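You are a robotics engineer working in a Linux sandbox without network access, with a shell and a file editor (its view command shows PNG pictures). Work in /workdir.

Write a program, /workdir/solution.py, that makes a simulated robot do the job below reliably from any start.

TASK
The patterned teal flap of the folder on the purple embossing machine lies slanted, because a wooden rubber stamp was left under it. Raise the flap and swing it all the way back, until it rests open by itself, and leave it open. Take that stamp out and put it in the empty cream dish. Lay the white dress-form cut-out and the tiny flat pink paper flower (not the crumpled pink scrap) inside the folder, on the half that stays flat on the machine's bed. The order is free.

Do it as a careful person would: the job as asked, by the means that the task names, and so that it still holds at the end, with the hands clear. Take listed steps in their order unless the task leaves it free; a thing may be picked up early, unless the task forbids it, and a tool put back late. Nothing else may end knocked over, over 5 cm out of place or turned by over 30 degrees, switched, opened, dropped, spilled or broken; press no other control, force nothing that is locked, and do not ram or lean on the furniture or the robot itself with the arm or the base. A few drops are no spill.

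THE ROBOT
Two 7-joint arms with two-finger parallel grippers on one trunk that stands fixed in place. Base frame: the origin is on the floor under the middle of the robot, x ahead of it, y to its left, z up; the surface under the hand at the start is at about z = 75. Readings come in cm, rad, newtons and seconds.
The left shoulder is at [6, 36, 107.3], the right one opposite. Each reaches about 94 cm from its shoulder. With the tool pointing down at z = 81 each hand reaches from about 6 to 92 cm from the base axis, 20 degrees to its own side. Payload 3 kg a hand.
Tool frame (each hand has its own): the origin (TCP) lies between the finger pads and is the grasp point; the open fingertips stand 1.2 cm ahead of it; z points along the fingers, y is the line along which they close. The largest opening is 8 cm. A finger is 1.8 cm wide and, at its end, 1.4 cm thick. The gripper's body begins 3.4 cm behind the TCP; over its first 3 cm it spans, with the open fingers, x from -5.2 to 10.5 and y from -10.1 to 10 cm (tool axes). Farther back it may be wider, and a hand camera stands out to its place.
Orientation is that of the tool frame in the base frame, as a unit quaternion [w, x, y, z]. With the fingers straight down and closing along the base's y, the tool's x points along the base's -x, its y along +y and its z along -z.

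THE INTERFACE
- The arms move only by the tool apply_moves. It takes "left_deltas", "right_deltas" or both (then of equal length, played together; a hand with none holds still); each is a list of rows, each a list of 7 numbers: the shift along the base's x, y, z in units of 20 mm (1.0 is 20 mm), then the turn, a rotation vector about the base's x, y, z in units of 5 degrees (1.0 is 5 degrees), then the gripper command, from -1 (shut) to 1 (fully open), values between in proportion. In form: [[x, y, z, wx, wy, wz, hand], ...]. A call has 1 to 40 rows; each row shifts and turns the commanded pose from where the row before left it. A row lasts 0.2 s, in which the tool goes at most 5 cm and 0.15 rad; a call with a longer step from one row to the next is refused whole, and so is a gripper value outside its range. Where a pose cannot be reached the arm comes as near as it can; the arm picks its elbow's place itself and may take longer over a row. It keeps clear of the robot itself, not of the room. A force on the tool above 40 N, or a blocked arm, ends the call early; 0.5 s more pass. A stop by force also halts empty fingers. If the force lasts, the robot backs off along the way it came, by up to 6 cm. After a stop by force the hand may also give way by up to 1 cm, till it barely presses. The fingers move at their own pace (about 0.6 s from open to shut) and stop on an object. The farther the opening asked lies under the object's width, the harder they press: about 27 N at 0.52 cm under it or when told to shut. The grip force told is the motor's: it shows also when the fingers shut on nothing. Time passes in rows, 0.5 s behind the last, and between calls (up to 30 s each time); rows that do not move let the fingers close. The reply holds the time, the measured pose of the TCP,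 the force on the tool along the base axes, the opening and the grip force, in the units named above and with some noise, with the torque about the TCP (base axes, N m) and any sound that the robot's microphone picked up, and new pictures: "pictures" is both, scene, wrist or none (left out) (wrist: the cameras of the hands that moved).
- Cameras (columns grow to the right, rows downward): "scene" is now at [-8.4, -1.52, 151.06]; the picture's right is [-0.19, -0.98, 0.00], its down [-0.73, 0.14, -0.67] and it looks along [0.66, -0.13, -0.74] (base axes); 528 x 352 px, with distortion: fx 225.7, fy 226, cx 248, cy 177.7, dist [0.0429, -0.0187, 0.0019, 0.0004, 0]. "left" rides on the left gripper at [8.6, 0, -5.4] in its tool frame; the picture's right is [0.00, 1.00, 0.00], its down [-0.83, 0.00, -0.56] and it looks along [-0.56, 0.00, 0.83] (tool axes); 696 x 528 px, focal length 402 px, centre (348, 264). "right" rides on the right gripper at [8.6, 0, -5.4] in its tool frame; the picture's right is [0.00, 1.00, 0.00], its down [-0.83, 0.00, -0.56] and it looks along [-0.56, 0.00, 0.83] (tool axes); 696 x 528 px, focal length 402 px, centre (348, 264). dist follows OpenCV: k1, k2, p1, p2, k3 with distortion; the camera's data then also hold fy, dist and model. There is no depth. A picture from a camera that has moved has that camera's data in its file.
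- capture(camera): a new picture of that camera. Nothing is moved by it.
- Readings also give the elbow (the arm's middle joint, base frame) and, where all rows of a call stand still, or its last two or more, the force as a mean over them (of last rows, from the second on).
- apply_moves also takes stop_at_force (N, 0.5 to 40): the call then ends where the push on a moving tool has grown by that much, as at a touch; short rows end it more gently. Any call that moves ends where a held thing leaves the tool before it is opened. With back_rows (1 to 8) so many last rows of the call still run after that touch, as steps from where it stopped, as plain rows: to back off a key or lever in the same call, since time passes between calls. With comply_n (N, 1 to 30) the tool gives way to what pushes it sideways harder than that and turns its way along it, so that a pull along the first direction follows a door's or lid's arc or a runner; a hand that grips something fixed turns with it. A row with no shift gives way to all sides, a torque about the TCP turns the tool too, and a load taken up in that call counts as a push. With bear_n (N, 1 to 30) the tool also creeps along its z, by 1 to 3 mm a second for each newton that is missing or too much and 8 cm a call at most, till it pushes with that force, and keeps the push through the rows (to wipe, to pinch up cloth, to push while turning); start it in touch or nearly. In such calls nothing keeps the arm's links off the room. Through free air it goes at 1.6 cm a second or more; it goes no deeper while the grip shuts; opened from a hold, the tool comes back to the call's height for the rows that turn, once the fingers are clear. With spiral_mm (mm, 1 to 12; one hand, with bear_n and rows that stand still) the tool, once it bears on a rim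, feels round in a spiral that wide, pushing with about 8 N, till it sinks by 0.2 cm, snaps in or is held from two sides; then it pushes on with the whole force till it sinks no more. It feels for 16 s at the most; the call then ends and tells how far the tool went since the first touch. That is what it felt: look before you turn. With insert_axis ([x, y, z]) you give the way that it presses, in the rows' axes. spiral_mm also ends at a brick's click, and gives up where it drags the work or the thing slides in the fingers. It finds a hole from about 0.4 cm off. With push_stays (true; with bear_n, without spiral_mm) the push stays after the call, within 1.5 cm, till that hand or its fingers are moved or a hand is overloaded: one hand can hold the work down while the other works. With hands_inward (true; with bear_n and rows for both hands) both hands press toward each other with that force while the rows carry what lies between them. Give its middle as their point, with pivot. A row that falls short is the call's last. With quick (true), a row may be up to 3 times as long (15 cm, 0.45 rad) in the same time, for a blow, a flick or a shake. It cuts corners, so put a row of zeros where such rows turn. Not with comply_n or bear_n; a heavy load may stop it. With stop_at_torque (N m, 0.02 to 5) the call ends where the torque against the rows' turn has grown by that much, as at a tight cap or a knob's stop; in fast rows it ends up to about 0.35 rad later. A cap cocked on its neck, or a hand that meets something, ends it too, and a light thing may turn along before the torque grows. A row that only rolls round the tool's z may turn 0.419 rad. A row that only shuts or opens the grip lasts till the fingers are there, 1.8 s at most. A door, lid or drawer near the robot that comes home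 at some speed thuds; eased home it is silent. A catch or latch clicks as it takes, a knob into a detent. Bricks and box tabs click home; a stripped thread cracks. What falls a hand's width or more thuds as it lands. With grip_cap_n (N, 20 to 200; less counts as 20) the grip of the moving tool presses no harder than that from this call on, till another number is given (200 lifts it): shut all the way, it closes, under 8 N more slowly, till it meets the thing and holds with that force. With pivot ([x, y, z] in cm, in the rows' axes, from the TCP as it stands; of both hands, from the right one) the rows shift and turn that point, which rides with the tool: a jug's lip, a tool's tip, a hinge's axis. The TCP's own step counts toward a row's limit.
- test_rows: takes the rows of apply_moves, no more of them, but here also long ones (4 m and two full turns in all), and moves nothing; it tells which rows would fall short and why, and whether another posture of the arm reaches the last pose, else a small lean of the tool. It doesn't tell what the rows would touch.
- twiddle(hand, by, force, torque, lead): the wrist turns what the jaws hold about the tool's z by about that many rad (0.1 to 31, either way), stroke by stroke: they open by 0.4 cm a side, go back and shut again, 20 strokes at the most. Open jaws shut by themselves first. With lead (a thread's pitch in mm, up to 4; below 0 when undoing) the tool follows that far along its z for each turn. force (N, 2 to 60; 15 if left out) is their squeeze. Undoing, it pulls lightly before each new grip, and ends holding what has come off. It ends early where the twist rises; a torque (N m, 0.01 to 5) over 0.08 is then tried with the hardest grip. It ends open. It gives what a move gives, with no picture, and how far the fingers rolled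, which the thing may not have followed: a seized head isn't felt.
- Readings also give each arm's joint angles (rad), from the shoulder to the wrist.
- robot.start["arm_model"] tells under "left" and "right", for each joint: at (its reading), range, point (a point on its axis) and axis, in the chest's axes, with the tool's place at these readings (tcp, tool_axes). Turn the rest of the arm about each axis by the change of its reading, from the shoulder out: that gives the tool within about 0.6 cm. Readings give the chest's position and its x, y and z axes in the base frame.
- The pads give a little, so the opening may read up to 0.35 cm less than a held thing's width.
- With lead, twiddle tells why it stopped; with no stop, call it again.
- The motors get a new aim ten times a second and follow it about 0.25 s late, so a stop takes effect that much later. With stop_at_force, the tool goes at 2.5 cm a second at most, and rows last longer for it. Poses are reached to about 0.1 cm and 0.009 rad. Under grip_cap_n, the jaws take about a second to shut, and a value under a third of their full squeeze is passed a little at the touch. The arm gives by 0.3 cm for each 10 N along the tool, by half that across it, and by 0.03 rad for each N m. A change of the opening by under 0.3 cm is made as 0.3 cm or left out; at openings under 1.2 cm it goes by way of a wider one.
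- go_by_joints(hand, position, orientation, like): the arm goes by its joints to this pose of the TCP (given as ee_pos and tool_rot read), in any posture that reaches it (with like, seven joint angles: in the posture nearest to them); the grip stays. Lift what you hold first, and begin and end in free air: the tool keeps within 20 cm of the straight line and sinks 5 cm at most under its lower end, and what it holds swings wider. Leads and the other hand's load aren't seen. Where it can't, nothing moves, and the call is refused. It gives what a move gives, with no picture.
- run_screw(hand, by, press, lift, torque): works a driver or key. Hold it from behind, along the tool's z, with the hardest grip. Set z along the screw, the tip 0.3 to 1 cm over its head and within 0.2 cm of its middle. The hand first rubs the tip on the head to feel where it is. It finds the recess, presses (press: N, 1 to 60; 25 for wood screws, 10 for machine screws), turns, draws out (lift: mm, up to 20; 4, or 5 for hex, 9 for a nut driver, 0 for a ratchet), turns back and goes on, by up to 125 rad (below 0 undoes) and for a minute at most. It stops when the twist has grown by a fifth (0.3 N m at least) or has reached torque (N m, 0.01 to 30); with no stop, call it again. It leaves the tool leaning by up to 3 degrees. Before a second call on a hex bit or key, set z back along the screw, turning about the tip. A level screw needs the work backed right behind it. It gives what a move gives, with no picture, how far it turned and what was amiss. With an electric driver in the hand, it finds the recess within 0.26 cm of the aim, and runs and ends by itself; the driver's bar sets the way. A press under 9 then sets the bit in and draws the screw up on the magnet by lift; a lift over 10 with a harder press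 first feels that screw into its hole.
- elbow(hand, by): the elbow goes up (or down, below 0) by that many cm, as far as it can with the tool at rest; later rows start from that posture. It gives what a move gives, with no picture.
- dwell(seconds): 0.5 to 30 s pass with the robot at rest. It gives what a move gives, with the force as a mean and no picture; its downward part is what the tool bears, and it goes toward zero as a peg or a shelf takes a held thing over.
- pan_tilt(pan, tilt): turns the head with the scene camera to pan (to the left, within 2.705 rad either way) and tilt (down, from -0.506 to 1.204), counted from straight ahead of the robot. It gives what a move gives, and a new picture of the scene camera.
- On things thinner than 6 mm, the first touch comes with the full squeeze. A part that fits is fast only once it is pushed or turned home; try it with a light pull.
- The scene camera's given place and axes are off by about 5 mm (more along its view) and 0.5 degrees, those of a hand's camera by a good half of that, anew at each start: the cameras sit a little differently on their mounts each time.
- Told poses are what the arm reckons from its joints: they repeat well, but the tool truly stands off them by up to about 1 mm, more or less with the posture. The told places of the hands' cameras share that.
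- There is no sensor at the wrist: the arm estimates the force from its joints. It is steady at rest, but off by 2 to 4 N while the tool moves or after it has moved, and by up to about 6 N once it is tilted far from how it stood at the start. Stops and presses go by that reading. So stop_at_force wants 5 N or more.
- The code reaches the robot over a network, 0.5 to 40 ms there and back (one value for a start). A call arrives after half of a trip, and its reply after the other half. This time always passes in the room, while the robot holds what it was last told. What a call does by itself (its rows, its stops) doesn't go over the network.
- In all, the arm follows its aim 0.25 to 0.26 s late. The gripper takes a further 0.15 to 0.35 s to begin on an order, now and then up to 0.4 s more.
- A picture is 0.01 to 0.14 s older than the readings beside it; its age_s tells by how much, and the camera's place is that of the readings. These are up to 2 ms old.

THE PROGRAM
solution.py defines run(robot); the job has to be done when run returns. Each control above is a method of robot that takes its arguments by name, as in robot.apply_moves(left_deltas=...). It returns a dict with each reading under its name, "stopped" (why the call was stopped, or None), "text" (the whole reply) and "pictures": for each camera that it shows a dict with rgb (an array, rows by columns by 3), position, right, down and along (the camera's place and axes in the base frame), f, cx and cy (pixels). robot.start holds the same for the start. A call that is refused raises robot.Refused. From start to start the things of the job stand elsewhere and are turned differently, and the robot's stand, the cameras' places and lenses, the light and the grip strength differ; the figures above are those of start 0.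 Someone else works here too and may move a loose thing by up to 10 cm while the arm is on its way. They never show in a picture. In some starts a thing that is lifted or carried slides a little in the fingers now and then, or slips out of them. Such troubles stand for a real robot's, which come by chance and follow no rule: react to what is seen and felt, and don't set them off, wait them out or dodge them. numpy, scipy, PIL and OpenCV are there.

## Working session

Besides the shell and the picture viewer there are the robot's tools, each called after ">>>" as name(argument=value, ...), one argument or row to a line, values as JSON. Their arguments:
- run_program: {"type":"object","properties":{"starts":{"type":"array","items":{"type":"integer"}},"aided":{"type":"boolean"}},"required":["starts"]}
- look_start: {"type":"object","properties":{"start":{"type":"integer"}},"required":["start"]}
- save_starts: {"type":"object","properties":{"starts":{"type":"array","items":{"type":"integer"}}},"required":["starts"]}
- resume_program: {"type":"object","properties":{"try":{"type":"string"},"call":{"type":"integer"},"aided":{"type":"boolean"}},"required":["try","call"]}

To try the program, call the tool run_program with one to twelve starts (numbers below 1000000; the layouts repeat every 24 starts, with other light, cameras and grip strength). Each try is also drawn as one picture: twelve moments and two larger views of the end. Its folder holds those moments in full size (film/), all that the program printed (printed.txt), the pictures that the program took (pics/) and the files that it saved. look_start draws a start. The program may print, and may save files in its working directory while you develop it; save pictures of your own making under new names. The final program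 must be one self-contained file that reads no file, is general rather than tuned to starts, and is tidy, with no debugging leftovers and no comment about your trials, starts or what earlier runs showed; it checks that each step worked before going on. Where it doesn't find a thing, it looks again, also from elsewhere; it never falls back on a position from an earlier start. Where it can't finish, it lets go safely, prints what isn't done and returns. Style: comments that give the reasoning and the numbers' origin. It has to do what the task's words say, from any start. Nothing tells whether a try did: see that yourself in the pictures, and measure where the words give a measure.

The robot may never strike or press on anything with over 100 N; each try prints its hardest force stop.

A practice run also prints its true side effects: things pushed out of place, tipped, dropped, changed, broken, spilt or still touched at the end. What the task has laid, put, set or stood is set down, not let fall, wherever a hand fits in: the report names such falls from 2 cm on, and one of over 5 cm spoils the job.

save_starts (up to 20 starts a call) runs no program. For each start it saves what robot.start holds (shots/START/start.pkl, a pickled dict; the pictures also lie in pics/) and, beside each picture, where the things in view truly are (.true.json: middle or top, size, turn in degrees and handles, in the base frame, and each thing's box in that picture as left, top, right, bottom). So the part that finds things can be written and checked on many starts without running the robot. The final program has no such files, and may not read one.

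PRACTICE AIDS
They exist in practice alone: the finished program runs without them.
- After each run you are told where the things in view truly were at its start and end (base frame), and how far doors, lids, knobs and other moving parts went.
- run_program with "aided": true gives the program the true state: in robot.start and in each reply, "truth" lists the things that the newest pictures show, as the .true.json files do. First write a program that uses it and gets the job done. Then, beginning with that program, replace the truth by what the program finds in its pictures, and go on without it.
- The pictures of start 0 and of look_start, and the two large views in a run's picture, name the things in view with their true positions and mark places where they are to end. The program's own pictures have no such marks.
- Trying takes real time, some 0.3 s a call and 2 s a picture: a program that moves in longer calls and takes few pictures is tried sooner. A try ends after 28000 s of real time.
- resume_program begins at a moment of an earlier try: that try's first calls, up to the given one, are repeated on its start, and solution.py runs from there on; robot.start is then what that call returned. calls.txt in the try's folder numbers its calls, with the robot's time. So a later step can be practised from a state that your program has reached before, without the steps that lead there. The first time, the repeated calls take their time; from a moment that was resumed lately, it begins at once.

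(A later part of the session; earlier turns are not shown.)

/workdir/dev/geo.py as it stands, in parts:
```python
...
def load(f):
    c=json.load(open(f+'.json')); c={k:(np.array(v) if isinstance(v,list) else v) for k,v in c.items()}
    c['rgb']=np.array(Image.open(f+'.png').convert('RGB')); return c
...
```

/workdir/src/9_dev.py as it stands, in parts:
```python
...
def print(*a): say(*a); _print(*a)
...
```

```bash
cd /workdir; cat src/4_plan.py
```

```text
# ---------------------------------------------------------------- planning

@dataclass
class Grasp:
    hand: str
    pose: np.ndarray
    lean: float             # of the hand from the held thing
    turn: float             # likewise
    width: float            # of the thing between the pads
    opening: float          # on the way down
    load: np.ndarray        # points of the held thing, in the tool's axes
    foot: np.ndarray        # the middle of its foot, likewise
    thing: Thing


class Planner:
    """Chooses hands, postures and routes that are in reach and clear of the room."""

    HOVER = 7.0             # from this height over its grasp a thing is in the middle of the picture
    FLAP_GAP = 4.5          # the opening that takes in the flap's edge, allowing for 6 degrees of error

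    def __init__(self, arms, room):
        self.arms, self.room = arms, room
        self.failed = []    # poses in which the hand met something unseen, or took nothing

    def route(self, hand, start, goal):
        """For the empty hand: up, across and down. 88 cm clears the small things on the desk; higher
        routes, or ones drawn back toward the robot, are for passing the raised flap."""
        options = []
        for height, back in itertools.product((88.0, 93.0, 98.0, 103.0), (0.0, 4.0, 10.0)):
            vias = [at_height(shifted(pose, (-back, 0, 0)), max(height, pose[2])) for pose in (start, goal)]
            options.append((height + 2 * back, [start, *vias, goal]))
        opening = self.arms.opening[hand]

        def clearance(path, enough):
            # The two ends were checked when they were chosen, and may be meant to be tight.
            inner = [pose for pose in steps_along(path, 2.0, 10.0)
                     if min(np.linalg.norm(pose[:3] - end[:3]) for end in (start, goal)) > 2.5]
            return self.room.clearance(hand, inner, opening, enough=enough) if inner else np.inf

        _, path = best_option(options, clearance, wanted=2.0, least=0.5)
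        return path and path[1:]

    def swing(self, goal_angle):
        """A hand and its poses to lead the flap's free edge, loosely between the fingers, to an angle.
        The fingers may stand askew to the flap by 32 degrees, which keeps the wide gripper off the
        desk at both ends of the arc, and lets the hand tilt toward its own shoulder for reach."""
        machine = self.room.machine
        # Under a low flap there is room for a finger only if the hand comes in a little over its plane.
        first = max(machine.flap, min(machine.flap + 5.0, 20.0))
        angles = np.linspace(first, goal_angle, int(abs(goal_angle - first) / 5) + 2)
        options = []
        for hand, along, low, high, bias in itertools.product(HANDS, (-3.0, -4.5, -6.0), (2, 8, 15, 22),
                                                              (8, 15, 22, 29), range(-30, 31, 10)):
            leans = np.interp(np.abs(angles - 90), (15, 60), (high, low))
            sides = np.clip(90 - angles + bias, -max(35.0, angles.max() - 120), max(40.0, 60 - angles.min()))
            askew = np.abs(sides - (90 - angles))
            if askew.max() <= 32:
                options.append((low + 0.6 * high + 0.5 * abs(bias) + 5 * abs(along), (hand, along, leans, sides, askew)))

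        def poses(hand, along, leans, sides, _):
            def pose(k, radius):
                turn = Rotation.from_euler("ZXY", [machine.yaw, sides[k], -leans[k]], degrees=True).as_matrix()
                return self.arms.pose_with(hand, machine.on_flap(along, radius, angles[k]),
                                           turn @ np.diag([-1.0, 1.0, -1.0]))
            inside, outside = FLAP_WIDTH - 0.9, FLAP_WIDTH + 3.8
            return pose(0, outside), [pose(k, inside) for k in range(len(angles))], pose(-1, outside)

        def clearance(option, enough):
            before, arc, after = poses(*option)
            legs = [([before, arc[0]], angles[0]), ([arc[-1], after], angles[-1])]
            legs += [([pose], angle) for pose, angle in zip(arc, angles)]
            least = np.inf
            for path, angle in legs:
                least = min(least, self.room.clearance(option[0], path, self.FLAP_GAP, touch=("flap",), enough=enough,
                                                       machine=replace(machine, flap=angle)))
                if least < enough:
                    break
            return least

        _, option = best_option(options, clearance, wanted=1.2)
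        return option and (option[0], *poses(*option), option[4])

    def grasp_at(self, hand, thing, turn, askew, lean, side, offset):
        """The hand is turned by `turn` + `askew` from the thing; closing, the pads square it up. Flat
        things are pinched with the fingertips on their support. The stamp is held by its top 1.1 cm,
        since fingers at its ends do not fit under the dish's rim; deeper if its place is less sure."""
        length, width, height = thing.size
        depth = height if thing.name != "stamp" else 1.7 if thing.tumbled else 1.1
        axes = thing.axes()
        top = 0.5 / max(abs(axes[2, 0]) / length, abs(axes[2, 2]) / height)     # over its middle
        tips = turn_z(turn) @ [offset, 0.0, height / 2] + (top - depth) * axes[2]       # in the thing's axes
        if thing.name == "form":
            width = 2 * np.interp(tips[0] + np.linspace(-0.9, 0.9, 7), *FORM_SIDE.T).max()
        elif thing.name == "stamp" and turn % 180:
            width = length
        pose = make_pose(thing.foot + axes @ tips, self.arms.unwound(hand, thing.yaw + turn + askew), lean, side)
        pose[:3] -= TIP * axes_of(pose)[:, 2]
        lean = wrap(lean - thing.pitch * np.cos(np.radians(turn)))
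        to_tool = turn_z(turn) @ axes_of(make_pose(thing.foot, 0.0, lean))
        foot = TIP * UP - tips @ to_tool
        opening = min(OPEN, width + 2.4 + abs(askew) / 25)
        return Grasp(hand, pose, lean, turn, width, opening, foot + box_skin(*thing.box()) @ to_tool, foot, thing)

    def grasps(self, thing):
        """All ways to take the thing, with their costs. The hand leans about the line along which it
        closes, so that the pads stay flat on the thing's sides. To keep the wide gripper off the
        flap, the housing or clutter, it may also stand askew, and for the stamp tilt sideways. The
        form may be taken off its middle."""
        if thing.name == "stamp":
            ways = [(90, 0, 3)] + [(0, askew, abs(askew)) for askew in (0, -15, 15, -30, 30)]
            leans, lean_cost, sides, offsets = range(-30, 31, 5), 0.5, (0, -4, 4, -8, 8, -15, 15), (0,)
        else:
            form = thing.name == "form"
            ways = ([(0, askew, 0.3 * abs(askew)) for askew in (0, -20, 20, -40, 40)] if form
                    else [(turn, 0, 0) for turn in range(0, 180, 15)])
            leans, lean_cost, sides = (0,) if thing.face_down else range(-24, 25, 6), 5.0, (0,)
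            offsets = (0, -1, 1, -2, 2, -2.8, 2.8) if form else (0,)
        if thing.pitch:
            ways, leans, lean_cost = [(0, 0, 0)], range(-35, 36, 5), 1.0
        for hand, (turn, askew, cost), flip, lean, side, offset in itertools.product(
                HANDS, ways, (0, 180), leans, sides, offsets):
            grasp = self.grasp_at(hand, thing, turn + flip, askew, lean, side, offset)
            if self.arms.reaches(hand, grasp.pose):
                cost += lean_cost * abs(grasp.lean) + side ** 2 / 8 + (offset and 40 + 10 * abs(offset))
                cost += 60 * sum(np.linalg.norm(off[:3]) < 0.8 and abs(wrap(off[3], 180.0)) < 25.0
                                 for off in grasp.pose - np.reshape(self.failed, (-1, 6)))
                yield cost + 0.04 * abs(grasp.pose[3]), grasp

    def step_gap(self, pose, opening, level):
        """How far the pads are from those steps of the machine that rise over a level."""
        pads = np.vstack([box_skin(*box) for box in finger_boxes(opening)[::2]]) @ axes_of(pose).T + pose[:3]
        pads[:, 2] = np.maximum(pads[:, 2], level + 0.4)
        return min(box_distance(self.room.machine.to_local(pads), box).min() for box in MACHINE_BOXES[:2])

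    def grasp_clearance(self, grasp, enough):
        """The fingertips may meet the thing's support, but not a step of the machine beside it."""
        if self.step_gap(grasp.pose, grasp.opening, grasp.thing.skin()[:, 2].min()) < 0.2:
            return -np.inf
        at_dish = np.linalg.norm(grasp.thing.foot[:2] - self.room.dish) < DISH_RADIUS + 1.0
        return self.room.clearance(grasp.hand, [shifted(grasp.pose, self.HOVER * UP), grasp.pose], grasp.opening,
                                   touch=("table", "bed", "dish")[:2 + int(at_dish)], enough=enough)

    def put_pose(self, grasp, foot, yaw, tip=(0.0, 0.0)):
        """The hand's pose with the thing's foot at `foot`, the hand at `yaw`, the thing tipped by `tip`."""
        pose = make_pose(foot, self.arms.unwound(grasp.hand, yaw), grasp.lean)
        pose[4:] += tip
        pose[:3] = foot - axes_of(pose) @ grasp.foot
        return pose

    def tips(self, hand, foot, amounts):
        """Extra tilts that lean the fingers away from the shoulder, which lengthens the reach."""
        out = foot - self.arms.shoulder[hand]
        return [(amount, amount * np.array([out[1], -out[0]]) / np.hypot(out[0], out[1])) for amount in amounts]

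    def dish_puts(self, grasp):
        """The stamp's corners rest on the dish's wall, 1.2 cm over the table."""
        if abs(grasp.lean) > 45.0:
            return
        foot = np.array([*self.room.dish, TABLE + 1.2])
        for yaw, (amount, tip) in itertools.product(range(-180, 180, 15), self.tips(grasp.hand, foot, (0, 5, 10, 15))):
            pose = self.put_pose(grasp, foot, yaw, tip)
            tips = np.vstack([box_skin(*box) for box in finger_boxes(grasp.width + 0.8)]) @ axes_of(pose).T + pose[:3]
            over_wall = np.linalg.norm(tips[:, :2] - foot[:2], axis=1) > DISH_RADIUS - 1.0
            pose[2] += max(0.0, DISH_RIM + 0.15 - tips[over_wall, 2].min())
            yield 3 * amount + 0.05 * abs(pose[3] - grasp.pose[3]), pose

    def folder_puts(self, grasp):
        """Places in the near part of the flat half, where the reach is shortest: the form lengthwise,
        the flower beside it, each 1.4 cm or more inside the edges. The stamp comes here only to be
        gripped anew: crosswise, far from the flap and the housing."""
        machine, name = self.room.machine, grasp.thing.name
        if name == "flower":
            spots = [(a, b, 2 * np.hypot(a + 4, b + 4.3)) for a in (-4.0, -1.0, 2.0) for b in (-3.3, -4.3, -6.6, -9.8)]
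            yaws = range(-180, 180, 30)
        else:
            spots = [(-1.3, -9.3, 0), (-1.3, -6.6, 10), (-1.3, -4.2, 20)] if name == "form" else [(-3.0, -9.6, 0)]
            yaws = [machine.yaw + grasp.turn + turn for turn in ((0, 180) if name == "form" else (90, -90))]
        for (a, b, cost), yaw in itertools.product(spots, yaws):
            foot = machine.to_base([a, b, BED])
            for amount, tip in self.tips(grasp.hand, foot, (0, 3, 6, 9, 12, 16, 20)):
                pose = self.put_pose(grasp, foot, yaw, tip)
                yield cost + 3 * amount + 0.05 * abs(pose[3] - grasp.pose[3]), pose

    def rolling_puts(self, grasp):
        """A toppled stamp is turned toward its rubber side by as much as the hand can lean out over the
        bed's near edge. Turned by 65 degrees it has passed its edge, and settles on its next face."""
        machine = self.room.machine
        for most, turn in itertools.product((65, 55, 45, 35), range(-180, 180, 15)):
            lean = np.clip(grasp.lean, -most, most)
            rest = abs(grasp.lean - lean)
            if rest <= max(25.0, abs(grasp.thing.pitch) - 65.0):
                pose = make_pose((0.0, 0.0, 0.0), self.arms.unwound(grasp.hand, machine.yaw + turn), lean)
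                load = grasp.load @ axes_of(pose).T
                yield 2 * rest, shifted(pose, machine.to_base([-3.0, -8.6, BED]) - [*load.mean(0)[:2], load[:, 2].min()])

    def carry(self, grasp, start, put):
        """The cost of a way to a point over `put`, and that way. So that what slips falls only a little,
        the load passes 1.2 cm over the bed (the long form, whose ends may droop, 1.8), and round the
        front of the flap and the dish where it has to."""
        machine = self.room.machine
        low, options = 1.8 if grasp.thing.name == "form" else 1.2, []
        for rise, front in itertools.product((low, 3.0, 6.0, 17.0), (None, -12.0, -15.0, -18.0, -22.0)):
            ends = []
            for pose in (start, put):
                lowest = (grasp.load @ axes_of(pose).T)[:, 2].min()
                ends.append(at_height(pose, max(pose[2], BED + rise - lowest)))
            vias = [] if front is None else [
                shifted(end, turn_z(machine.yaw) @ [min(0.0, front - machine.to_local(end[:3])[0]), 0, 0]) for end in ends]
            options.append((6 * rise + (0 if front is None else -front), [ends[0], *vias, ends[1]]))
        return best_option(options, lambda path, enough: self.room.clearance(
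            grasp.hand, path, grasp.width, grasp.load, enough=enough), wanted=1.15)

    def put(self, grasp, start, goal, taken):
        """The cost, the pose and the way to set the held thing down in the "dish" or the "folder",
        clear of the points in `taken`. If there is none, the cost is infinite."""
        toppled = grasp.thing.name == "stamp" and grasp.thing.pitch
        puts = self.dish_puts if goal == "dish" else self.rolling_puts if toppled else self.folder_puts
        options = [(cost, pose) for cost, pose in puts(grasp) if self.arms.reaches(grasp.hand, pose)]
        taken = cKDTree(np.reshape(taken, (-1, 3))[:, :2])
        spread = np.vstack([grasp.load, *(box_skin(*box) for box in finger_boxes(grasp.width + 1.0)[::2])])

        def clearance(pose, enough):
            if taken.query((spread @ axes_of(pose).T + pose[:3])[:, :2])[0].min() < 0.6:
                return -np.inf
            return self.room.clearance(grasp.hand, [shifted(pose, 5 * UP), pose], grasp.width + 1.0,
                                       touch=("table", "bed", "dish"), enough=enough)

        best = np.inf, None, None
        for _ in range(4):
            cost, pose = best_option(options, clearance)
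            if cost + 25 >= best[0]:        # 25 is what a low way round the flap costs
                break
            way_cost, way = self.carry(grasp, start, pose)
            best = min(best, (cost + way_cost, pose, way), key=lambda put: put[0])
            options = [option for option in options if abs(option[1][3] - pose[3]) > 10]
        return best

    def fetch(self, thing, goal, taken):
        """The cheapest clear grasp from which the thing can also be set down; or None."""
        best, best_cost = None, np.inf
        put_costs = Counter()       # by what decides how the thing can be set down
        for cost, grasp in sorted(self.grasps(thing), key=lambda pair: pair[0]):
            kind = grasp.hand, grasp.lean, thing.name != "flower" and grasp.turn
            if cost + put_costs[kind] < best_cost:
                gap = self.grasp_clearance(grasp, 0.5)
                cost += 40 * max(0.0, 1.2 - gap)
                if gap >= 0.5 and cost + put_costs[kind] < best_cost:
                    put_costs[kind] = self.put(grasp, grasp.pose, goal, taken)[0]
                    if cost + put_costs[kind] < best_cost:
                        best, best_cost = grasp, cost + put_costs[kind]
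        return best

    def drag(self, thing):
        """A hand, a pose with its shut fingertips on the thing, and a shift that takes the thing 5 cm
        into the open, or on the bed toward the middle of that. None if there is no such way."""
        machine, body = self.room.machine, thing.skin()
        level = body[:, 2].min()
        on_bed = level > BED - 0.4
        skip = ("table", "bed")[:1 + int(on_bed)]
        if on_bed:
            shift = (machine.to_base([-3.0, -8.0, 0.0]) - thing.middle()) * (1, 1, 0)
            shifts = [(0.0, shift)] if np.linalg.norm(shift) > 1.0 else []
        else:
            shifts = []
            for heading in range(0, 360, 20):
                shift = turn_z(heading) @ [5.0, 0.0, 0.0]
                gaps = [self.room.distance(body * (1, 1, 0) + (TABLE + 0.5) * UP + share * shift, machine, skip).min()
                        for share in (0.0, 0.2, 0.5, 1.0)]
                if min(gaps) > gaps[0] - 0.1 and gaps[-1] > gaps[0] + 1.0:
                    shifts.append((-10.0 * np.minimum(gaps, 4.0).sum(), shift))
        # The fingertips press best on the thing's middle; if it leans, lower down, where it sinks less.
        axes, best, options = thing.axes(), -0.2 * np.sign(wrap(thing.pitch, 90.0)), []
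        for (cost, shift), hand, along, ahead, yaw, lean in itertools.product(
                sorted(shifts, key=lambda pair: pair[0])[:3], HANDS, (0.0, -0.2, 0.2, -0.35, 0.35), (0.0, 0.35, 0.7, 1.05),
                range(-180, 180, 30), (0, -5, 5, -10, 10, -20, 20)):
            point = thing.middle() + along * thing.size[0] * axes[:, 0] + ahead * unit(shift)
            point[2] = body[np.linalg.norm(body[:, :2] - point[:2], axis=1) < 1.5, 2].max(initial=level)
            pose = make_pose(point, self.arms.unwound(hand, yaw), lean)
            pose[:3] -= TIP * axes_of(pose)[:, 2]
            options.append((cost + 80 * abs(along - best) + 30 * ahead + 2 * abs(lean) + 0.04 * abs(pose[3]), (hand, pose, shift)))

        def clearance(option, enough):
            hand, pose, shift = option
            if self.step_gap(pose, 0.0, level) < 0.2:
                return -np.inf
            path = [shifted(pose, self.HOVER * UP), pose, at_height(shifted(pose, shift), min(pose[2], level + 2.0))]
            return self.room.clearance(hand, path, 0.0, touch=("table", "bed"), enough=enough)

        return best_option(options, clearance, wanted=1.0, least=0.5)[1]
```

```bash
cd /workdir; cat src/5_job.py
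```

```text
# ---------------------------------------------------------------- the job

class Job:
    """Looks, does the first thing that is still to do, and looks again, till nothing is left. So each
    step is checked, and whatever slipped, was moved or fell back is simply done once more."""

    TRIES = 10      # for each step
    # Where the hand takes its pictures (place from the hinge's middle, lean). The first two show
    # the desk from places 15 cm apart, for heights; the third shows all of the folder.
    SURVEY = (((-23.0, -12.0, 101.0), -14.0), ((-19.0, 2.0, 101.0), -12.0), ((-12.0, -5.0, 99.0), -5.0))
    # For a thing that they miss: close over the bed, which may glare from afar, and round about.
    SEARCH = (((-7.0, -8.0, 96.0), -18.0), ((-10.0, 9.0, 100.0), -14.0), ((-28.0, 6.0, 96.0), -14.0),
              ((-28.0, -18.0, 96.0), -14.0), ((-10.0, -20.0, 100.0), -14.0), ((-20.0, -6.0, 92.0), -5.0))

    def __init__(self, robot):
        self.arms = Arms(robot)
        self.room = Room(self.arms)
        self.eyes = Eyes(robot, self.arms, self.room)
        self.plan = Planner(self.arms, self.room)
        self.views = []
        self.stamp = None
        self.last_held = {}     # where the hand last had each thing
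        self.fallen = set()
        self.tries = Counter()
        self.left = ["open the flap", "put the stamp in the dish", "lay the dress form", "lay the flower"]

    def run(self):
        self.find_machine()
        while self.next_step():
            self.survey()

    def next_step(self):
        """Judges the newest views and acts. Returns False when all is done."""
        flap = self.room.machine.flap
        if flap < 70.0:         # it hides the stamp, and would fall back from here
            return self.swing(FLAP_UPRIGHT)
        stamp = self.stamp or self.search("stamp")
        self.tick("open the flap", flap > FLAP_OPEN - 10.0)
        if not self.tick("put the stamp in the dish", self.room.in_dish(stamp) and abs(stamp.pitch) < 25.0):
            return self.move_stamp(stamp)
        if "open the flap" in self.left:
            return self.swing(FLAP_OPEN)
        form = self.search("form")
        if not self.tick("lay the dress form", self.in_folder(form)):
            flower = self.eyes.find("flower", self.views)
            return self.fetch(form, "folder", footprint(flower) if flower and self.in_folder(flower) else ())
        flower = self.search("flower")
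        apart = cKDTree(footprint(form)).query(flower.foot)[0] > 0.7
        if not self.tick("lay the flower", self.in_folder(flower) and apart):
            return self.fetch(flower, "folder", footprint(form))
        return False

    def tick(self, task, done):
        self.left = [other for other in self.left if other != task] + ([] if done else [task])
        return done

    def attempt(self, step):
        self.tries[step] += 1
        if self.tries[step] > self.TRIES:
            raise GiveUp(f"{self.TRIES} tries with the {step} failed")

    def in_folder(self, thing):
        """Whether all of its outline lies on the flat half, give or take the 2 mm that seeing errs by."""
        along, across, height = self.room.machine.to_local(footprint(thing)).T
        return (height.min() > BED - 0.1 and np.abs(along).max() < FLAP_HALF + 0.2
                and -FLAP_WIDTH - 0.2 < across.min() and across.max() < -0.4)

    # ------------------------------------------------------------ getting about

    @staticmethod
    def parking(hand):
        """High and drawn back to the hand's own side, clear of the other arm's work."""
        side = 1 if hand == "left" else -1
        return make_pose((46.0, 30.0 * side, 104.0), -42.0 * side, 12.0)

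    def go(self, hand, goal):
        start = self.arms.pose(hand)
        if np.abs(start - goal).max() < 0.5:
            return True
        path = [goal] if self.room.machine is None else self.plan.route(hand, start, goal)
        return bool(path) and not self.arms.move(hand, path) and np.linalg.norm((self.arms.pose(hand) - goal)[:3]) < 1.0

    def travel(self, hand, goal):
        """Takes the empty, open hand to a pose, with the other one out of its way. Tells whether it got there."""
        other = HANDS[1 - HANDS.index(hand)]
        self.go(other, self.parking(other))
        if self.arms.opening[hand] < OPEN:
            self.arms.grip(hand, OPEN)
        return self.go(hand, goal)

    def let_go(self):
        """Sets down what a hand still holds, straight below it, and takes both hands away."""
        for hand in HANDS:
            if self.arms.opening[hand] < 1.0:
                self.set_down(hand, self.arms.pose(hand), self.arms.pose(hand)[2] - TABLE, self.arms.width(hand))
            self.go(hand, self.parking(hand))

    # ------------------------------------------------------------ looking

    def view_from(self, place, lean):
        machine = self.room.machine
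        pose = make_pose(machine.to_base(place), machine.yaw, lean)
        middle = machine.to_base([0.0, -FLAP_WIDTH / 2, 0.0])
        near, far = HANDS if middle[1] < 0 else HANDS[::-1]
        hand = near if self.arms.reaches(near, pose) or not self.arms.reaches(far, pose) else far
        self.travel(hand, pose)
        return self.eyes.look(hand)     # a picture from short of the pose is good too

    def find_machine(self):
        """The teal folder is looked for in the first pictures, then along the desk from their height."""
        guess = self.eyes.rough_machine(self.eyes.first_views)
        for x, y in itertools.product((55.0, 40.0, 68.0), (-5.0, 25.0, -35.0)):
            if guess is None:
                hand = "left" if y > 0 else "right"
                self.travel(hand, make_pose((x, y, 108.0), 0.0, -8.0))
                guess = self.eyes.rough_machine([self.eyes.look(hand)])
        if guess is None:
            raise GiveUp("the teal folder is not to be seen")
        self.room.machine = guess
        for _ in range(3):
            views = [self.view_from(*station) for station in self.SURVEY]
            self.room.machine, share = fit_machine(views, self.eyes.rough_machine(views) or guess, fixed=False)
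            if share > 0.6 and np.hypot(self.room.machine.x - guess.x, self.room.machine.y - guess.y) < 6.0:
                return self.survey(views)
            guess = self.room.machine
        raise GiveUp("the teal patch does not have the folder's shape")

    def survey(self, views=None):
        """Measures the flap, and finds the dish, the stamp and whatever else stands about."""
        room = self.room
        self.views = views or [self.view_from(*station) for station in self.SURVEY]
        room.machine, _ = fit_machine(self.views, room.machine, fixed=True)
        for view in self.views:
            view.hide(folder_sheets(room.machine)[1], 3)
        # The open flap may have come down over the filled dish; then neither dish nor stamp need be seen again.
        covered = room.machine.flap > 120.0 and self.stamp and room.in_dish(self.stamp)
        dish = self.eyes.find("dish", self.views) if covered else self.search("dish")
        if dish:
            room.dish = dish.foot[:2]
        desk = room.machine.to_base([-14.0, -6.0, TABLE])
        room.set_clutter(raised_points(self.views[1], self.views[::2], desk, 32.0))
        self.stamp = self.locate("stamp") or (self.stamp if covered and room.in_dish(self.stamp) else None)
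        if self.stamp:
            room.unclutter(self.stamp)

    def locate(self, name):
        """A thing that has fallen may have bounced, and may lie any way up; the flower looks much the same then."""
        usual = self.eyes.find(name, self.views)
        if name not in self.fallen or name == "flower" or usual and usual.fit > 0.45:     # toppled, they fit by less
            return usual
        tumbled = self.eyes.find_tumbled(name, self.views, self.last_held[name], 18.0 if name == "stamp" else 10.0)
        if tumbled:     # two pictures from closer by, in front of the flap, settle its height and attitude
            a, b, _ = self.room.machine.to_local(tumbled.middle())
            close = [self.view_from((min(a, -15.0), b + side, 87.0), 0.0) for side in (-5.0, 5.0)]
            tumbled = self.eyes.find_tumbled(name, self.views + close, tumbled.middle(), 1.5)
        if usual and tumbled:
            apart = np.linalg.norm(usual.middle() - tumbled.middle())
            if apart < 0.8 and not tumbled.pitch or apart > 4.0 and usual.fit > tumbled.fit:
                return usual
        return tumbled or usual

    def search(self, name):
        """In the survey's views, then from elsewhere; last, in case it has toppled from the hand."""
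        thing = self.locate(name)
        for station in self.SEARCH:
            thing = thing or self.eyes.find(name, [self.view_from(*station)])
        if thing is None and name in self.last_held:
            self.fallen.add(name)
            thing = self.locate(name)
        if thing is None:
            raise GiveUp(f"the {name} is not to be seen")
        if thing.tumbled or name == "stamp":
            self.room.unclutter(thing)
        return thing

    # ------------------------------------------------------------ the flap

    def swing(self, angle):
        """Takes the flap's free edge between the fingers, without pinching it, and leads it round."""
        self.attempt("flap")
        plan = self.plan.swing(angle)
        if plan is None:
            raise GiveUp("no hand gets at the flap's edge")
        hand, before, arc, after, askew = plan
        arms = self.arms
        if not self.travel(hand, before):
            return True
        arms.grip(hand, self.plan.FLAP_GAP)
        if arms.move(hand, arc[:1], step=1.0, stop_at_force=10.0):
            arms.move(hand, [before], step=1.0)
            return True
        for first in range(0, len(arc) - 1, 6):
            # The narrowest gap in which the flap lies askew with 0.4 cm of play on either side.
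            slant = np.radians(askew[first:first + 7].max())
            arms.grip(hand, max(1.4, 2 * (TIP * np.sin(slant) + 0.4) / np.cos(slant)))
            if arms.move(hand, arc[first + 1:first + 7], step=1.2, stop_at_force=15.0):
                after = shifted(arms.pose(hand), -5.0 * axes_of(arms.pose(hand))[:, 2])
                break
        arms.grip(hand, 3.5)
        arms.move(hand, [after], step=1.0)
        return True

    # ------------------------------------------------------------ the loose things

    def move_stamp(self, stamp):
        """The upright flap may be in the way at the stamp, the open one at the dish. If neither lets
        one grip do it, the stamp is first set down where it is easier to get at."""
        machine = self.room.machine
        other = FLAP_UPRIGHT if machine.flap > 120.0 else FLAP_OPEN
        for goal, flap in itertools.product(("dish", "folder"), (machine.flap, other)):
            self.room.machine = replace(machine, flap=flap)
            grasp = self.plan.fetch(stamp, goal, ())
            self.room.machine = machine
            if grasp:
                return self.swing(flap) if flap == other else self.fetch(stamp, goal, (), grasp)
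        return self.fetch(stamp, "dish", ())

    def fetch(self, thing, goal, taken, grasp=None):
        self.attempt(thing.name)
        leaning = thing.name == "form" and thing.pitch      # pinched aslant, its thin edge catches in a pad
        grasp = grasp or not leaning and self.plan.fetch(thing, goal, taken)
        if not grasp:
            return self.drag(thing)
        grasp = self.aim(grasp)
        if grasp:
            if self.pick(grasp):
                if not thing.tumbled:
                    self.fallen.discard(thing.name)
                self.deliver(grasp, goal, taken)
            self.last_held[thing.name] = self.arms.pose(grasp.hand)[:3]
        return True

    def drag(self, thing):
        """What the fingers do not fit round is drawn into the open under their tips: the pads grip better
        than the table does."""
        plan = self.plan.drag(thing)
        if plan is None:
            raise GiveUp(f"no hand gets at the {thing.name}")
        hand, pose, shift = plan
        arms = self.arms
        if self.travel(hand, shifted(pose, self.plan.HOVER * UP)):
            arms.grip(hand, 0.0)
            self.touch_down(hand, pose, 3.0)
            arms.move(hand, [shifted(arms.pose(hand), shift)], step=0.13, bear_n=8.0)      # slowly, to follow it down
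            self.last_held[thing.name] = arms.pose(hand)[:3]
            arms.move(hand, [at_height(arms.pose(hand), pose[2] + self.plan.HOVER)], step=1.0)
            arms.grip(hand, OPEN)
        return True

    def aim(self, grasp):
        """Looks at the thing from just over the grasp, and corrects that. None if it is no longer there."""
        old = grasp.thing
        if not self.travel(grasp.hand, shifted(grasp.pose, self.plan.HOVER * UP)):
            return None
        if old.tumbled:         # it has just been seen from close by
            return grasp
        new = self.eyes.find(old.name, [self.eyes.look(grasp.hand)])
        if new is None:
            return None
        turn = 0.0 if old.name == "flower" else wrap(new.yaw - old.yaw, 180.0)
        if np.linalg.norm(new.foot - old.foot) > 0.8 or abs(turn) > 8.0:
            return None
        return replace(grasp, pose=grasp.pose + np.array([*(new.foot - old.foot), turn, 0.0, 0.0]), thing=new)

    def touch_down(self, hand, pose, beyond):
        """Down to a touch, or to `beyond` cm under the pose; tells how far over the pose it ends. The
        force reading drifts, so a touch well over the pose counts only when it is felt there twice.
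        From a touch the hand goes 1 mm back: fingers that move while they press on something jam."""
        arms, felt = self.arms, np.inf
        if arms.pose(hand)[2] > pose[2] + 1.5:
            arms.move(hand, [shifted(pose, 1.2 * UP)], step=1.0, stop_at_force=10.0)
        while arms.move(hand, [shifted(pose, -beyond * UP)], step=0.15, stop_at_force=TOUCH):
            before, felt = felt, arms.pose(hand)[2]
            arms.move(hand, [at_height(pose, felt + 0.1)])
            if felt < pose[2] + 0.3 or felt > before - 0.2:
                break
        return arms.pose(hand)[2] - pose[2]

    def pick(self, grasp):
        """Tells whether the fingers have closed on something of the thing's width."""
        arms, hand, stamp = self.arms, grasp.hand, grasp.thing.name == "stamp"
        arms.grip(hand, grasp.opening)
        # Paper is taken where the fingertips touch its support. A leaning piece has none under it, and
        # is kept at the tips too: higher up, a thin edge may stay caught in a pad.
        beyond = 0.0 if stamp else 0.3 if grasp.thing.tumbled else 1.5
        if self.touch_down(hand, grasp.pose, beyond) < 0.8:
            if grasp.thing.face_down:       # its petals slope like a roof; only the base, over them, can be pinched
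                arms.move(hand, [shifted(arms.pose(hand), 0.27 * UP)])
                arms.grip(hand, FLOWER_BASE - 0.05, grip_cap_n=20)
                return True
            arms.grip(hand, 0.0, grip_cap_n=200 if stamp else 20)       # paper gets the lightest grip
            if abs(arms.width(hand) - grasp.width) < 0.9 and not arms.readings["stopped"]:
                return True
            arms.grip(hand, grasp.opening)
        arms.move(hand, [shifted(grasp.pose, self.plan.HOVER * UP)], step=2.0)
        self.plan.failed.append(grasp.pose)
        return False

    def deliver(self, grasp, goal, taken):
        """Carries the thing to its place. If the way is barred, it goes back to where it was taken."""
        arms, hand = self.arms, grasp.hand
        width, trail = arms.width(hand), [arms.pose(hand)]
        for _ in range(3):
            _, pose, path = self.plan.put(grasp, arms.pose(hand), goal, taken)
            if path is None:
                break
            stopped = arms.move(hand, path[:1], step=1.0)
            trail.append(path[0])
            for via in path[1:]:
                stopped = stopped or arms.move(hand, [via], step=2.0)
                trail += [] if stopped else [via]
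            if stopped:                                 # fingers that have lost their thing need time to shut
                arms.grip(hand, arms.opening[hand])
            if arms.width(hand) < 0.6 * width:          # it slipped out; the next survey finds it
                self.fallen.add(grasp.thing.name)
                arms.move(hand, [shifted(arms.pose(hand), 4.0 * UP)])
                return arms.grip(hand, OPEN)
            if stopped or np.linalg.norm((arms.pose(hand) - path[-1])[:3]) > 1.0:
                break
            if goal == "folder":
                return self.strip(hand, pose) if grasp.thing.face_down else self.set_down(hand, pose, 0.8, width)
            dish = self.eyes.find("dish", [self.eyes.look(hand, grasp.load)])
            shift = np.zeros(2) if dish is None else dish.foot[:2] - self.room.dish
            self.room.dish = self.room.dish + shift
            if np.linalg.norm(shift) < 0.6:
                return self.set_down(hand, shifted(pose, (*shift, 0.0)), 0.5 * grasp.thing.tumbled, width)
        arms.move(hand, trail[:0:-1] or trail, step=2.0)
        return self.set_down(hand, trail[0], 0.3, width)

    def set_down(self, hand, pose, beyond, width):
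        """Opens by just 1 cm, so as to shove nothing, and goes straight up."""
        self.touch_down(hand, pose, beyond)
        self.arms.grip(hand, width + 1.0)
        here = self.arms.pose(hand)
        self.arms.move(hand, [shifted(here, 2.0 * UP), shifted(here, 5.0 * UP)], step=1.0)

    def strip(self, hand, pose):
        """The face-down flower tends to stay caught in a pad. So it is pressed on the bed, with about
        8 N, while the fingers open, till the camera shows it lying there."""
        arms = self.arms
        pinch = arms.opening[hand]
        for _ in range(3):
            arms.grip(hand, pinch)
            self.touch_down(hand, pose, 0.8)
            arms.move(hand, [shifted(arms.pose(hand), -0.4 * UP)], step=0.3)
            arms.grip(hand, 3.5, grip_cap_n=200)
            arms.move(hand, [shifted(pose, self.plan.HOVER * UP)], step=1.0)
            if self.eyes.find("flower", [self.eyes.look(hand)]):
                break


def run(robot):
    job = Job(robot)
    try:
        job.run()
        print("Done: the flap lies open, the stamp is in the dish, the form and the flower are in the folder.")
    except (GiveUp, robot.Refused) as reason:
        print(f"Stopped, because {reason}. Not done, or not confirmed: {'; '.join(job.left)}.")
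    job.let_go()
```

View /workdir/runs/045_start107/film.png

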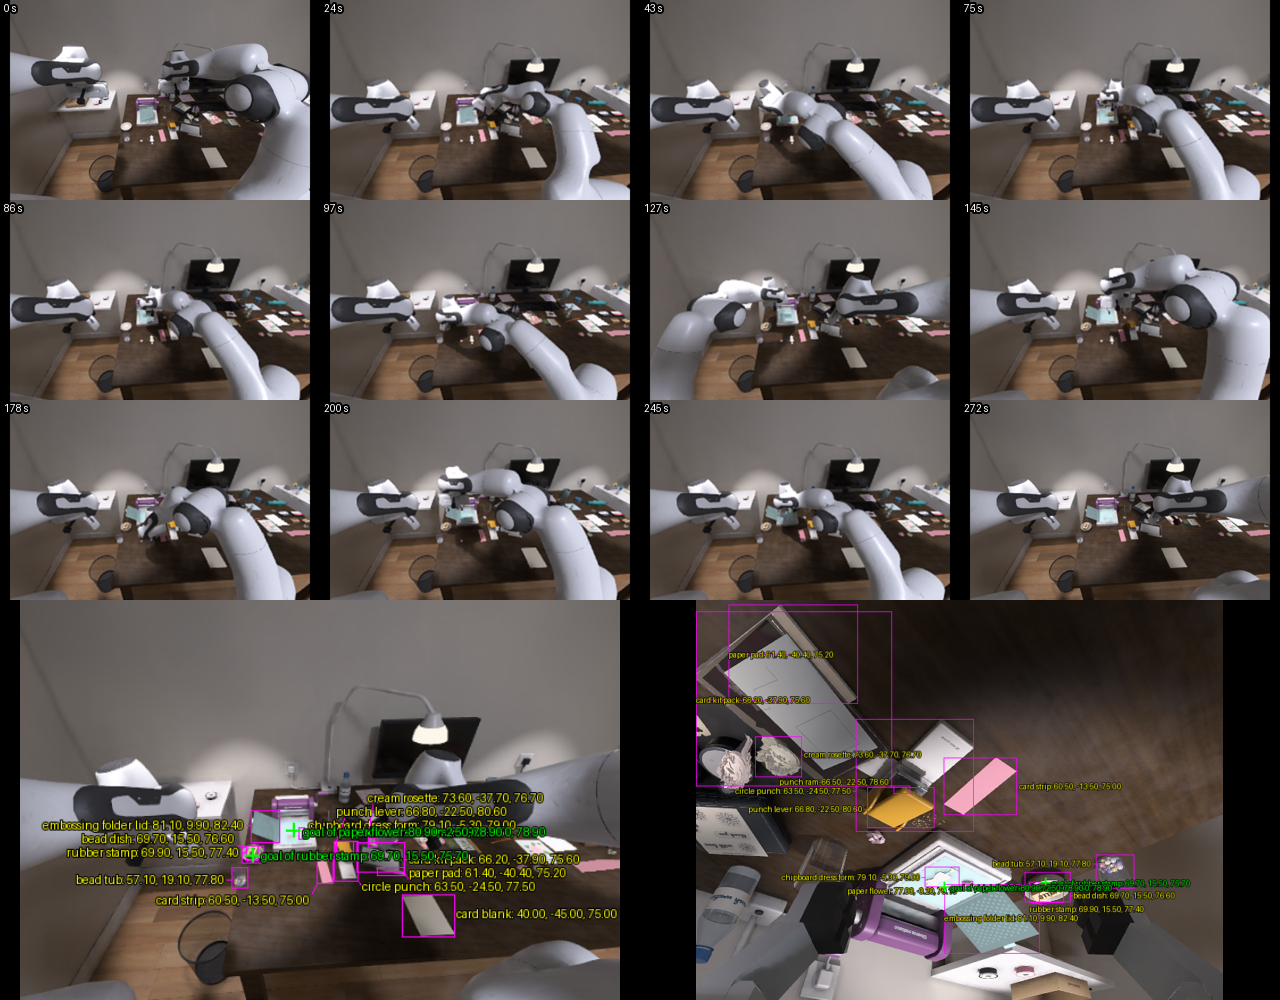

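```bash
cd /workdir; cat src/9_dev.py; cat dev/replay.py; cat dev/log.sh; bash dev/log.sh 045_start107 60 60
```

```text
# ======== dev logging
import builtins,pickle,time
np.set_printoptions(precision=2,suppress=True,linewidth=200)
_T={}; _LOG=[]; _J=[]
_N={'stamp':'rubber stamp','form':'chipboard dress form','flower':'paper flower','dish':'bead dish'}
def say(*a):
    with open('out.txt','a') as f: builtins.print('%.0f'%(_J[0].readings['time'] if _J else 0),*a,file=f)
_print=print
def print(*a): say(*a); _print(*a)
_view=Eyes.view
def _look(self,hand,load=None):
    import sys
    _J[:]=[self.arms]
    r=self.robot.capture(camera=hand); p=dict(r['pictures'][hand]); p.pop('rgb')
    for t in r.get('truth') or []:
        o=_T.get(t['name'])
        if o and t['name'] in _N.values() and np.linalg.norm(np.subtract(t['centre'],o['centre']))>0.25: say('   true move',t['name'],o['centre'],'->',t['centre'],t.get('yaw'),t.get('tilt'))
        _T[t['name']]=t
    _LOG.append(dict(tag=sys._getframe(1).f_code.co_name,cam=hand,pic=p,truth=r.get('truth'),width=self.arms.width(hand),pose=self.arms.pose(hand),load=load,machine=self.room.machine and vars(self.room.machine).copy(),dish=self.room.dish))
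    pickle.dump(_LOG,open('log.pkl','wb'))
    return self.view(hand,r['pictures'][hand],load)
Eyes.look=_look
_sight=sightings; _FITS=[]
def sightings(*a):
    for f in _sight(*a): _FITS.append(f); yield f
_find=Eyes.find
def _f(self,name,views):
    _FITS.clear(); th=_find(self,name,views); t=_T.get(_N[name]); best=max([f[0] for f in _FITS],default=0)
    rival=max([f[0] for f in _FITS if th is not None and np.linalg.norm(f[1][:2]-th.foot[:2])>4],default=0); err=''
    if th and t:
        c=np.array([*t['centre'][:2],t['foot_top_z'][0]])+(turn_z(t['yaw']+90)@[.5,0,0] if name=='form' else 0); err=th.foot-c
        if np.linalg.norm(err[:2])>.6: err='%s ERR'%err
    say('  find',name,len(views),'pic',len(_LOG)-1,'fit %.2f rival %.2f'%(best,rival),th and (th.foot,th.yaw),err); return th
Eyes.find=_f
_fm=fit_machine
def fit_machine(views,guess,fixed):
    m,q=_fm(views,guess,fixed); t=_T.get('embossing folder lid')
    say('  machine',np.array([m.x,m.y,m.yaw,m.flap,q]),t and np.array([m.x-t['pivot'][0],m.y-t['pivot'][1],m.flap-t['now']])); return m,q
_mv=Arms.move
def _m(self,hand,path,step=3.0,**o):
    st=_mv(self,hand,path,step,**o); off=self.pose(hand)-path[-1]
    if st and 'as much as was asked' in st: say('  touch',hand,self.pose(hand)[:3],'F',self.readings[hand+'_contact_force'])
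    elif st or np.linalg.norm(off[:3])>.4 or np.abs(off[3:]).max()>2: say('  MOVE',hand,st and st[:100],'off',off)
    return st
Arms.move=_m
def _wrapm(cls,name,show):
    f=getattr(cls,name)
    def g(self,*a,**k):
        t=time.process_time(); r=f(self,*a,**k); say(name,show(self,a,r),'cpu %.0f'%(time.process_time()-t)); return r
    setattr(cls,name,g)
_wrapm(Planner,'swing',lambda s,a,r:(a[0],r and (r[0],r[2][0],r[2][-1])))
_wrapm(Planner,'fetch',lambda s,a,r:(a[0].name,a[1],s.room.machine.flap,r and (r.hand,r.pose,r.width)))
_wrapm(Job,'pick',lambda s,a,r:(r,s.arms.width(a[0].hand),s.arms.readings[a[0].hand+'_grasp_force'],s.arms.readings['stopped']))
_wrapm(Job,'set_down',lambda s,a,r:(a[1],a[3]))
_wrapm(Job,'survey',lambda s,a,r:s.room.clutter.n)
_go=Job.go
def _g(self,hand,goal):
    r=_go(self,hand,goal)
    if not r: say('  GO FAILED',hand,goal,self.arms.pose(hand))
    return r
Job.go=_g
_ff=Eyes.find_tumbled
def _ff2(self,name,views,place,reach):
    th=_ff(self,name,views,place,reach); t=_T.get(_N[name])
    say('  tumbled',name,len(views),th and ('fit %.2f'%th.fit,round(th.pitch),round(th.yaw),th.size[:2],t and th.middle()-t['centre']-(th.axes()[:,0]*.5 if name=='form' else 0)),t and (self.room.machine.to_local(t['centre']),t['yaw'],t['tilt'])); return th
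Eyes.find_tumbled=_ff2
_wrapm(Planner,'drag',lambda s,a,r:(a[0].name,s.room.machine.to_local(a[0].middle()),r and (r[0],s.room.machine.to_local(r[1][:3]),r[1][3:],r[2])))
_wrapm(Job,'strip',lambda s,a,r:a[1])
import sys,time,numpy as np,pickle
sys.path.insert(0,'/workdir/dev')
exec(''.join(open('/workdir/src/'+f).read() for f in ['1_head.py','2_arms.py','3_eyes.py','4_plan.py','5_job.py']))
from data import *
np.set_printoptions(precision=2,suppress=True,linewidth=200)
def VC(e,ref=None):
    v=View(picture(e),np.array(e['pose']),e['width'],e.get('load')); r=v if ref is None else View(picture(ref),np.array(ref['pose']),ref['width'])
    v.position=v.position+axes_of(v.pose)@r.mount_error(); return v
class R: pass
def job_at(run,i):
    "job state as after the survey whose first picture is entry i"
    L=entries(run); s=int(run.rstrip('/').split('start')[-1])%24
    r=R(); r.start=pickle.load(open(f'/workdir/shots/{s}/start.pkl','rb')); j=Job(r)
    vs=[VC(e) for e in L[i:i+3]]
    first=[VC(e) for e in L[:3]]
    j.room.machine,_=fit_machine(first,j.eyes.rough_machine(first),False); j.survey(vs); return j,L
def clutter_pic(j):
    m=j.room.machine; mid=m.to_base([-14,-6,TABLE]); P=j.room.clutter.data; P=P[np.argsort(P[:,2])]
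    return mid,P
if __name__=='__main__':
    ims=[]
    for a in sys.argv[1:]:
        run,i=a.split(':'); j,L=job_at('/workdir/runs/'+run,int(i)); mid,P=clutter_pic(j); v=j.views[0]
        uv=v.project(level_map(mid,32,.125)).astype(np.float32); im=cv2.remap(picture(L[int(i)])['rgb'],uv,None,cv2.INTER_LINEAR)//2+20
        for p in P:
            c=cv2.applyColorMap(np.uint8([[np.clip((p[2]-75)*25,0,255)]]),cv2.COLORMAP_JET)[0,0,::-1]
            cv2.circle(im,tuple(np.round((p[:2]-mid[:2]+32)/.125).astype(int).tolist()),2,c.tolist(),-1)
        ims.append(im)
    if len(ims)==1: ims+=[picture(e)['rgb'][:513] for e in L[int(i):int(i)+2]]
    Image.fromarray(np.hstack(ims)).save('/workdir/dev/a.png')
grep -vE "machine|find dish|survey|find (form|flower) 3|rival 0.00 None *$|true move.*(9[0-9]|10[0-9])\.[0-9]\] [-0-9.]+ [0-9]+$" runs/$1/out.txt | awk -v t=${2:-0} '$1>=t' | sed -E 's/np.float64//g; s/array//g; s/ +/ /g; s/ cpu [0-9]$//; s/(\.[0-9]{2})[0-9]+/\1/g' | cut -c1-165 | head -${3:-30}
75 find stamp 1 pic 6 fit 0.62 rival 0.25 (([80.77, -5.5 , 78.9 ]), 90) [-0.13 0. 0. ]
84 pick (True, 5.79, 42.5, None)
93 true move rubber stamp [80.9, -5.5, 80.2] -> [69.8, 15.6, 81.5] -16.0 8
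100 set_down (([69.72, 15.27, 79.6 , 75. , 9.66, -2.59]), 5.79)
105 true move rubber stamp [69.8, 15.6, 81.5] -> [69.9, 15.5, 77.4] -15.0 8
109 find stamp 3 pic 10 fit 0.39 rival 0.12 (([69.94, 15.47, 76.2 ]), 170) [ 0.04 -0.03 0.5 ]
109 swing (150.0, ('left', ([78.01, 5.91, 90.95, 0.36, -8.98, -7.99]), ([ 78.05, 14.5 , 85.05, 0.36, -34.99, -1.96])))
149 find stamp 3 pic 13 fit 0.38 rival 0.16 (([69.9 , 15.43, 76.2 ]), 170) [-0. -0.07 0.5 ]
149 fetch ('form', 'folder', (150.0), ('right', ([57.38, -4.93, 76.2 , 0. , 0. , 0. ]), (2.52)))
168 find form 1 pic 14 fit 0.61 rival 0.18 (([57.38, -5.01, 75. ]), 0) [ 0.08 -0.01 0. ]
178 touch right [57.35 -4.97 76.22] F [0.7, -0.2, -0.4]
181 pick (True, 2.46, 20.9, None)
189 touch right [79.56 -5.3 80.28] F [-1.9, 0.2, 0.6]
193 set_down (([79.6 , -5.32, 80.1 , -0.27, 1.15, -2.77]), 2.46)
198 true move chipboard dress form [56.8, -5.0, 75.2] -> [79.1, -5.3, 79.0] -90.0 0
202 find stamp 3 pic 17 fit 0.42 rival 0.14 (([69.86, 15.47, 76.2 ]), 168) [-0.04 -0.03 0.5 ]
202 fetch ('flower', 'folder', (150.0), ('right', ([55.98, 3.07, 76.2 , 5. , 0. , 0. ]), 2.0))
220 find flower 1 pic 18 fit 0.52 rival 0.09 (([55.9 , 2.99, 75. ]), 52) [-0.1 -0.01 0. ]
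229 touch right [55.87 3.04 76.23] F [0.3, -0.7, 0.2]
233 pick (True, 1.79, 16.8, None)
240 touch right [76.98 -0.28 80.19] F [1.0, 0.0, 1.2]
243 set_down (([76.93, -0.31, 80.1 , 60. , 1.35, -2.68]), 1.79)
248 true move paper flower [56.0, 3.0, 75.3] -> [77.0, -0.2, 79.1] -36.0 0
252 find stamp 3 pic 21 fit 0.34 rival 0.16 (([69.86, 15.47, 76.2 ]), 168) [-0.04 -0.03 0.5 ]
252 Done: the flap lies open, the stamp is in the dish, the form and the flower are in the folder.
```

View /workdir/runs/045_start107/film/05_97s.png

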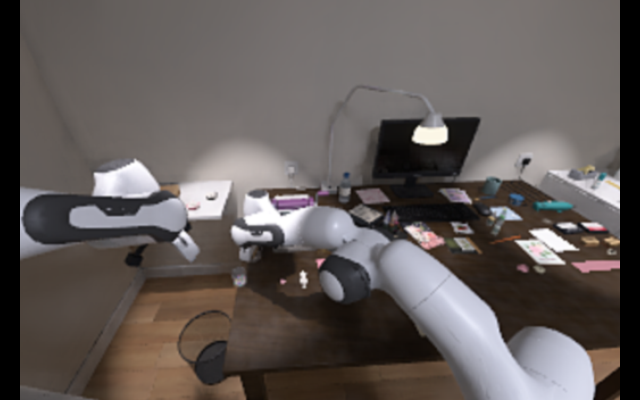

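```bash
cd /workdir/dev; python3 - <<'E'
import pickle
L=pickle.load(open('/workdir/runs/045_start107/log.pkl','rb'))
for i,e in enumerate(L):
    t=[t for t in e['truth'] if t['name']=='bead tub']
    print(i,e['tag'],e['cam'],e['pose'].round(1),t and (t[0]['centre'],t[0].get('yaw')))
E
python3 replay.py 045_start107:3; grep survey ../runs/045_start107/out.txt
```

```text
0 view_from right [ 5.68e+01 -8.30e+00  1.01e+02 -1.00e-01 -2.00e-01  1.40e+01] ([58.0, 14.0, 77.8], -90.0)
1 view_from right [ 6.08e+01  5.70e+00  1.01e+02  1.00e-01 -0.00e+00  1.22e+01] ([58.0, 14.0, 77.8], -90.0)
2 view_from right [67.9 -1.3 99.   0.2  0.4  4.9] ([58.0, 14.0, 77.8], -90.0)
3 view_from right [ 57.8  -7.8 101.   -0.2   0.3  13.6] ([58.0, 14.0, 77.8], -90.0)
4 view_from right [ 6.200e+01  6.000e+00  1.009e+02 -2.000e-01 -1.000e-01  1.250e+01] ([58.0, 14.0, 77.8], -90.0)
5 view_from right [69.1 -1.  99.1 -0.3 -0.1  4.9] ([58.0, 14.0, 77.8], -90.0)
6 aim right [ 80.6  -5.7  88.6   0.    8.2 -10.1] []
7 deliver right [69.6 15.3 82.8 74.9  9.7 -2.5] ([57.1, 19.1, 77.8], -104.0)
8 view_from right [ 57.9  -7.9 101.   -0.3   0.   13.9] ([57.1, 19.1, 77.8], -104.0)
9 view_from right [ 62.1   6.1 101.   -0.3   0.   12.3] ([57.1, 19.1, 77.8], -104.0)
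10 view_from right [69.  -1.  99.  -0.2  0.1  4.9] ([57.1, 19.1, 77.8], -104.0)
11 view_from right [ 5.78e+01 -7.90e+00  1.01e+02 -2.00e-01  1.00e-01  1.40e+01] ([57.1, 19.1, 77.8], -104.0)
12 view_from right [ 62.    6.  100.9  -0.3   0.2  12.4] ([57.1, 19.1, 77.8], -104.0)
13 view_from right [69.  -1.  99.1 -0.1 -0.3  4.5] ([57.1, 19.1, 77.8], -104.0)
14 aim right [57.4 -4.9 83.3 -0.2  0.2  0.2] ([57.1, 19.1, 77.8], -104.0)
15 view_from right [ 57.9  -7.9 101.   -0.3   0.   14. ] ([57.1, 19.1, 77.8], -104.0)
16 view_from right [ 62.    6.1 101.   -0.3   0.   11.9] ([57.1, 19.1, 77.8], -104.0)
17 view_from right [69.  -0.9 99.  -0.2  0.1  5.2] ([57.1, 19.1, 77.8], -104.0)
18 aim right [56.   3.  83.2  5.  -0.3 -0. ] ([57.1, 19.1, 77.8], -104.0)
19 view_from right [ 5.790e+01 -7.800e+00  1.009e+02 -3.000e-01 -1.000e-01  1.410e+01] ([57.1, 19.1, 77.8], -104.0)
20 view_from right [ 6.20e+01  6.10e+00  1.01e+02 -3.00e-01 -1.00e-01  1.20e+01] ([57.1, 19.1, 77.8], -104.0)
21 view_from right [69.  -1.  99.   0.   0.5  4.9] ([57.1, 19.1, 77.8], -104.0)
9 survey 322 cpu 7
51 survey 332 cpu 6
109 survey 298 cpu 6
149 survey 291 cpu 7
202 survey 265 cpu 7
252 survey 238 cpu 7
```

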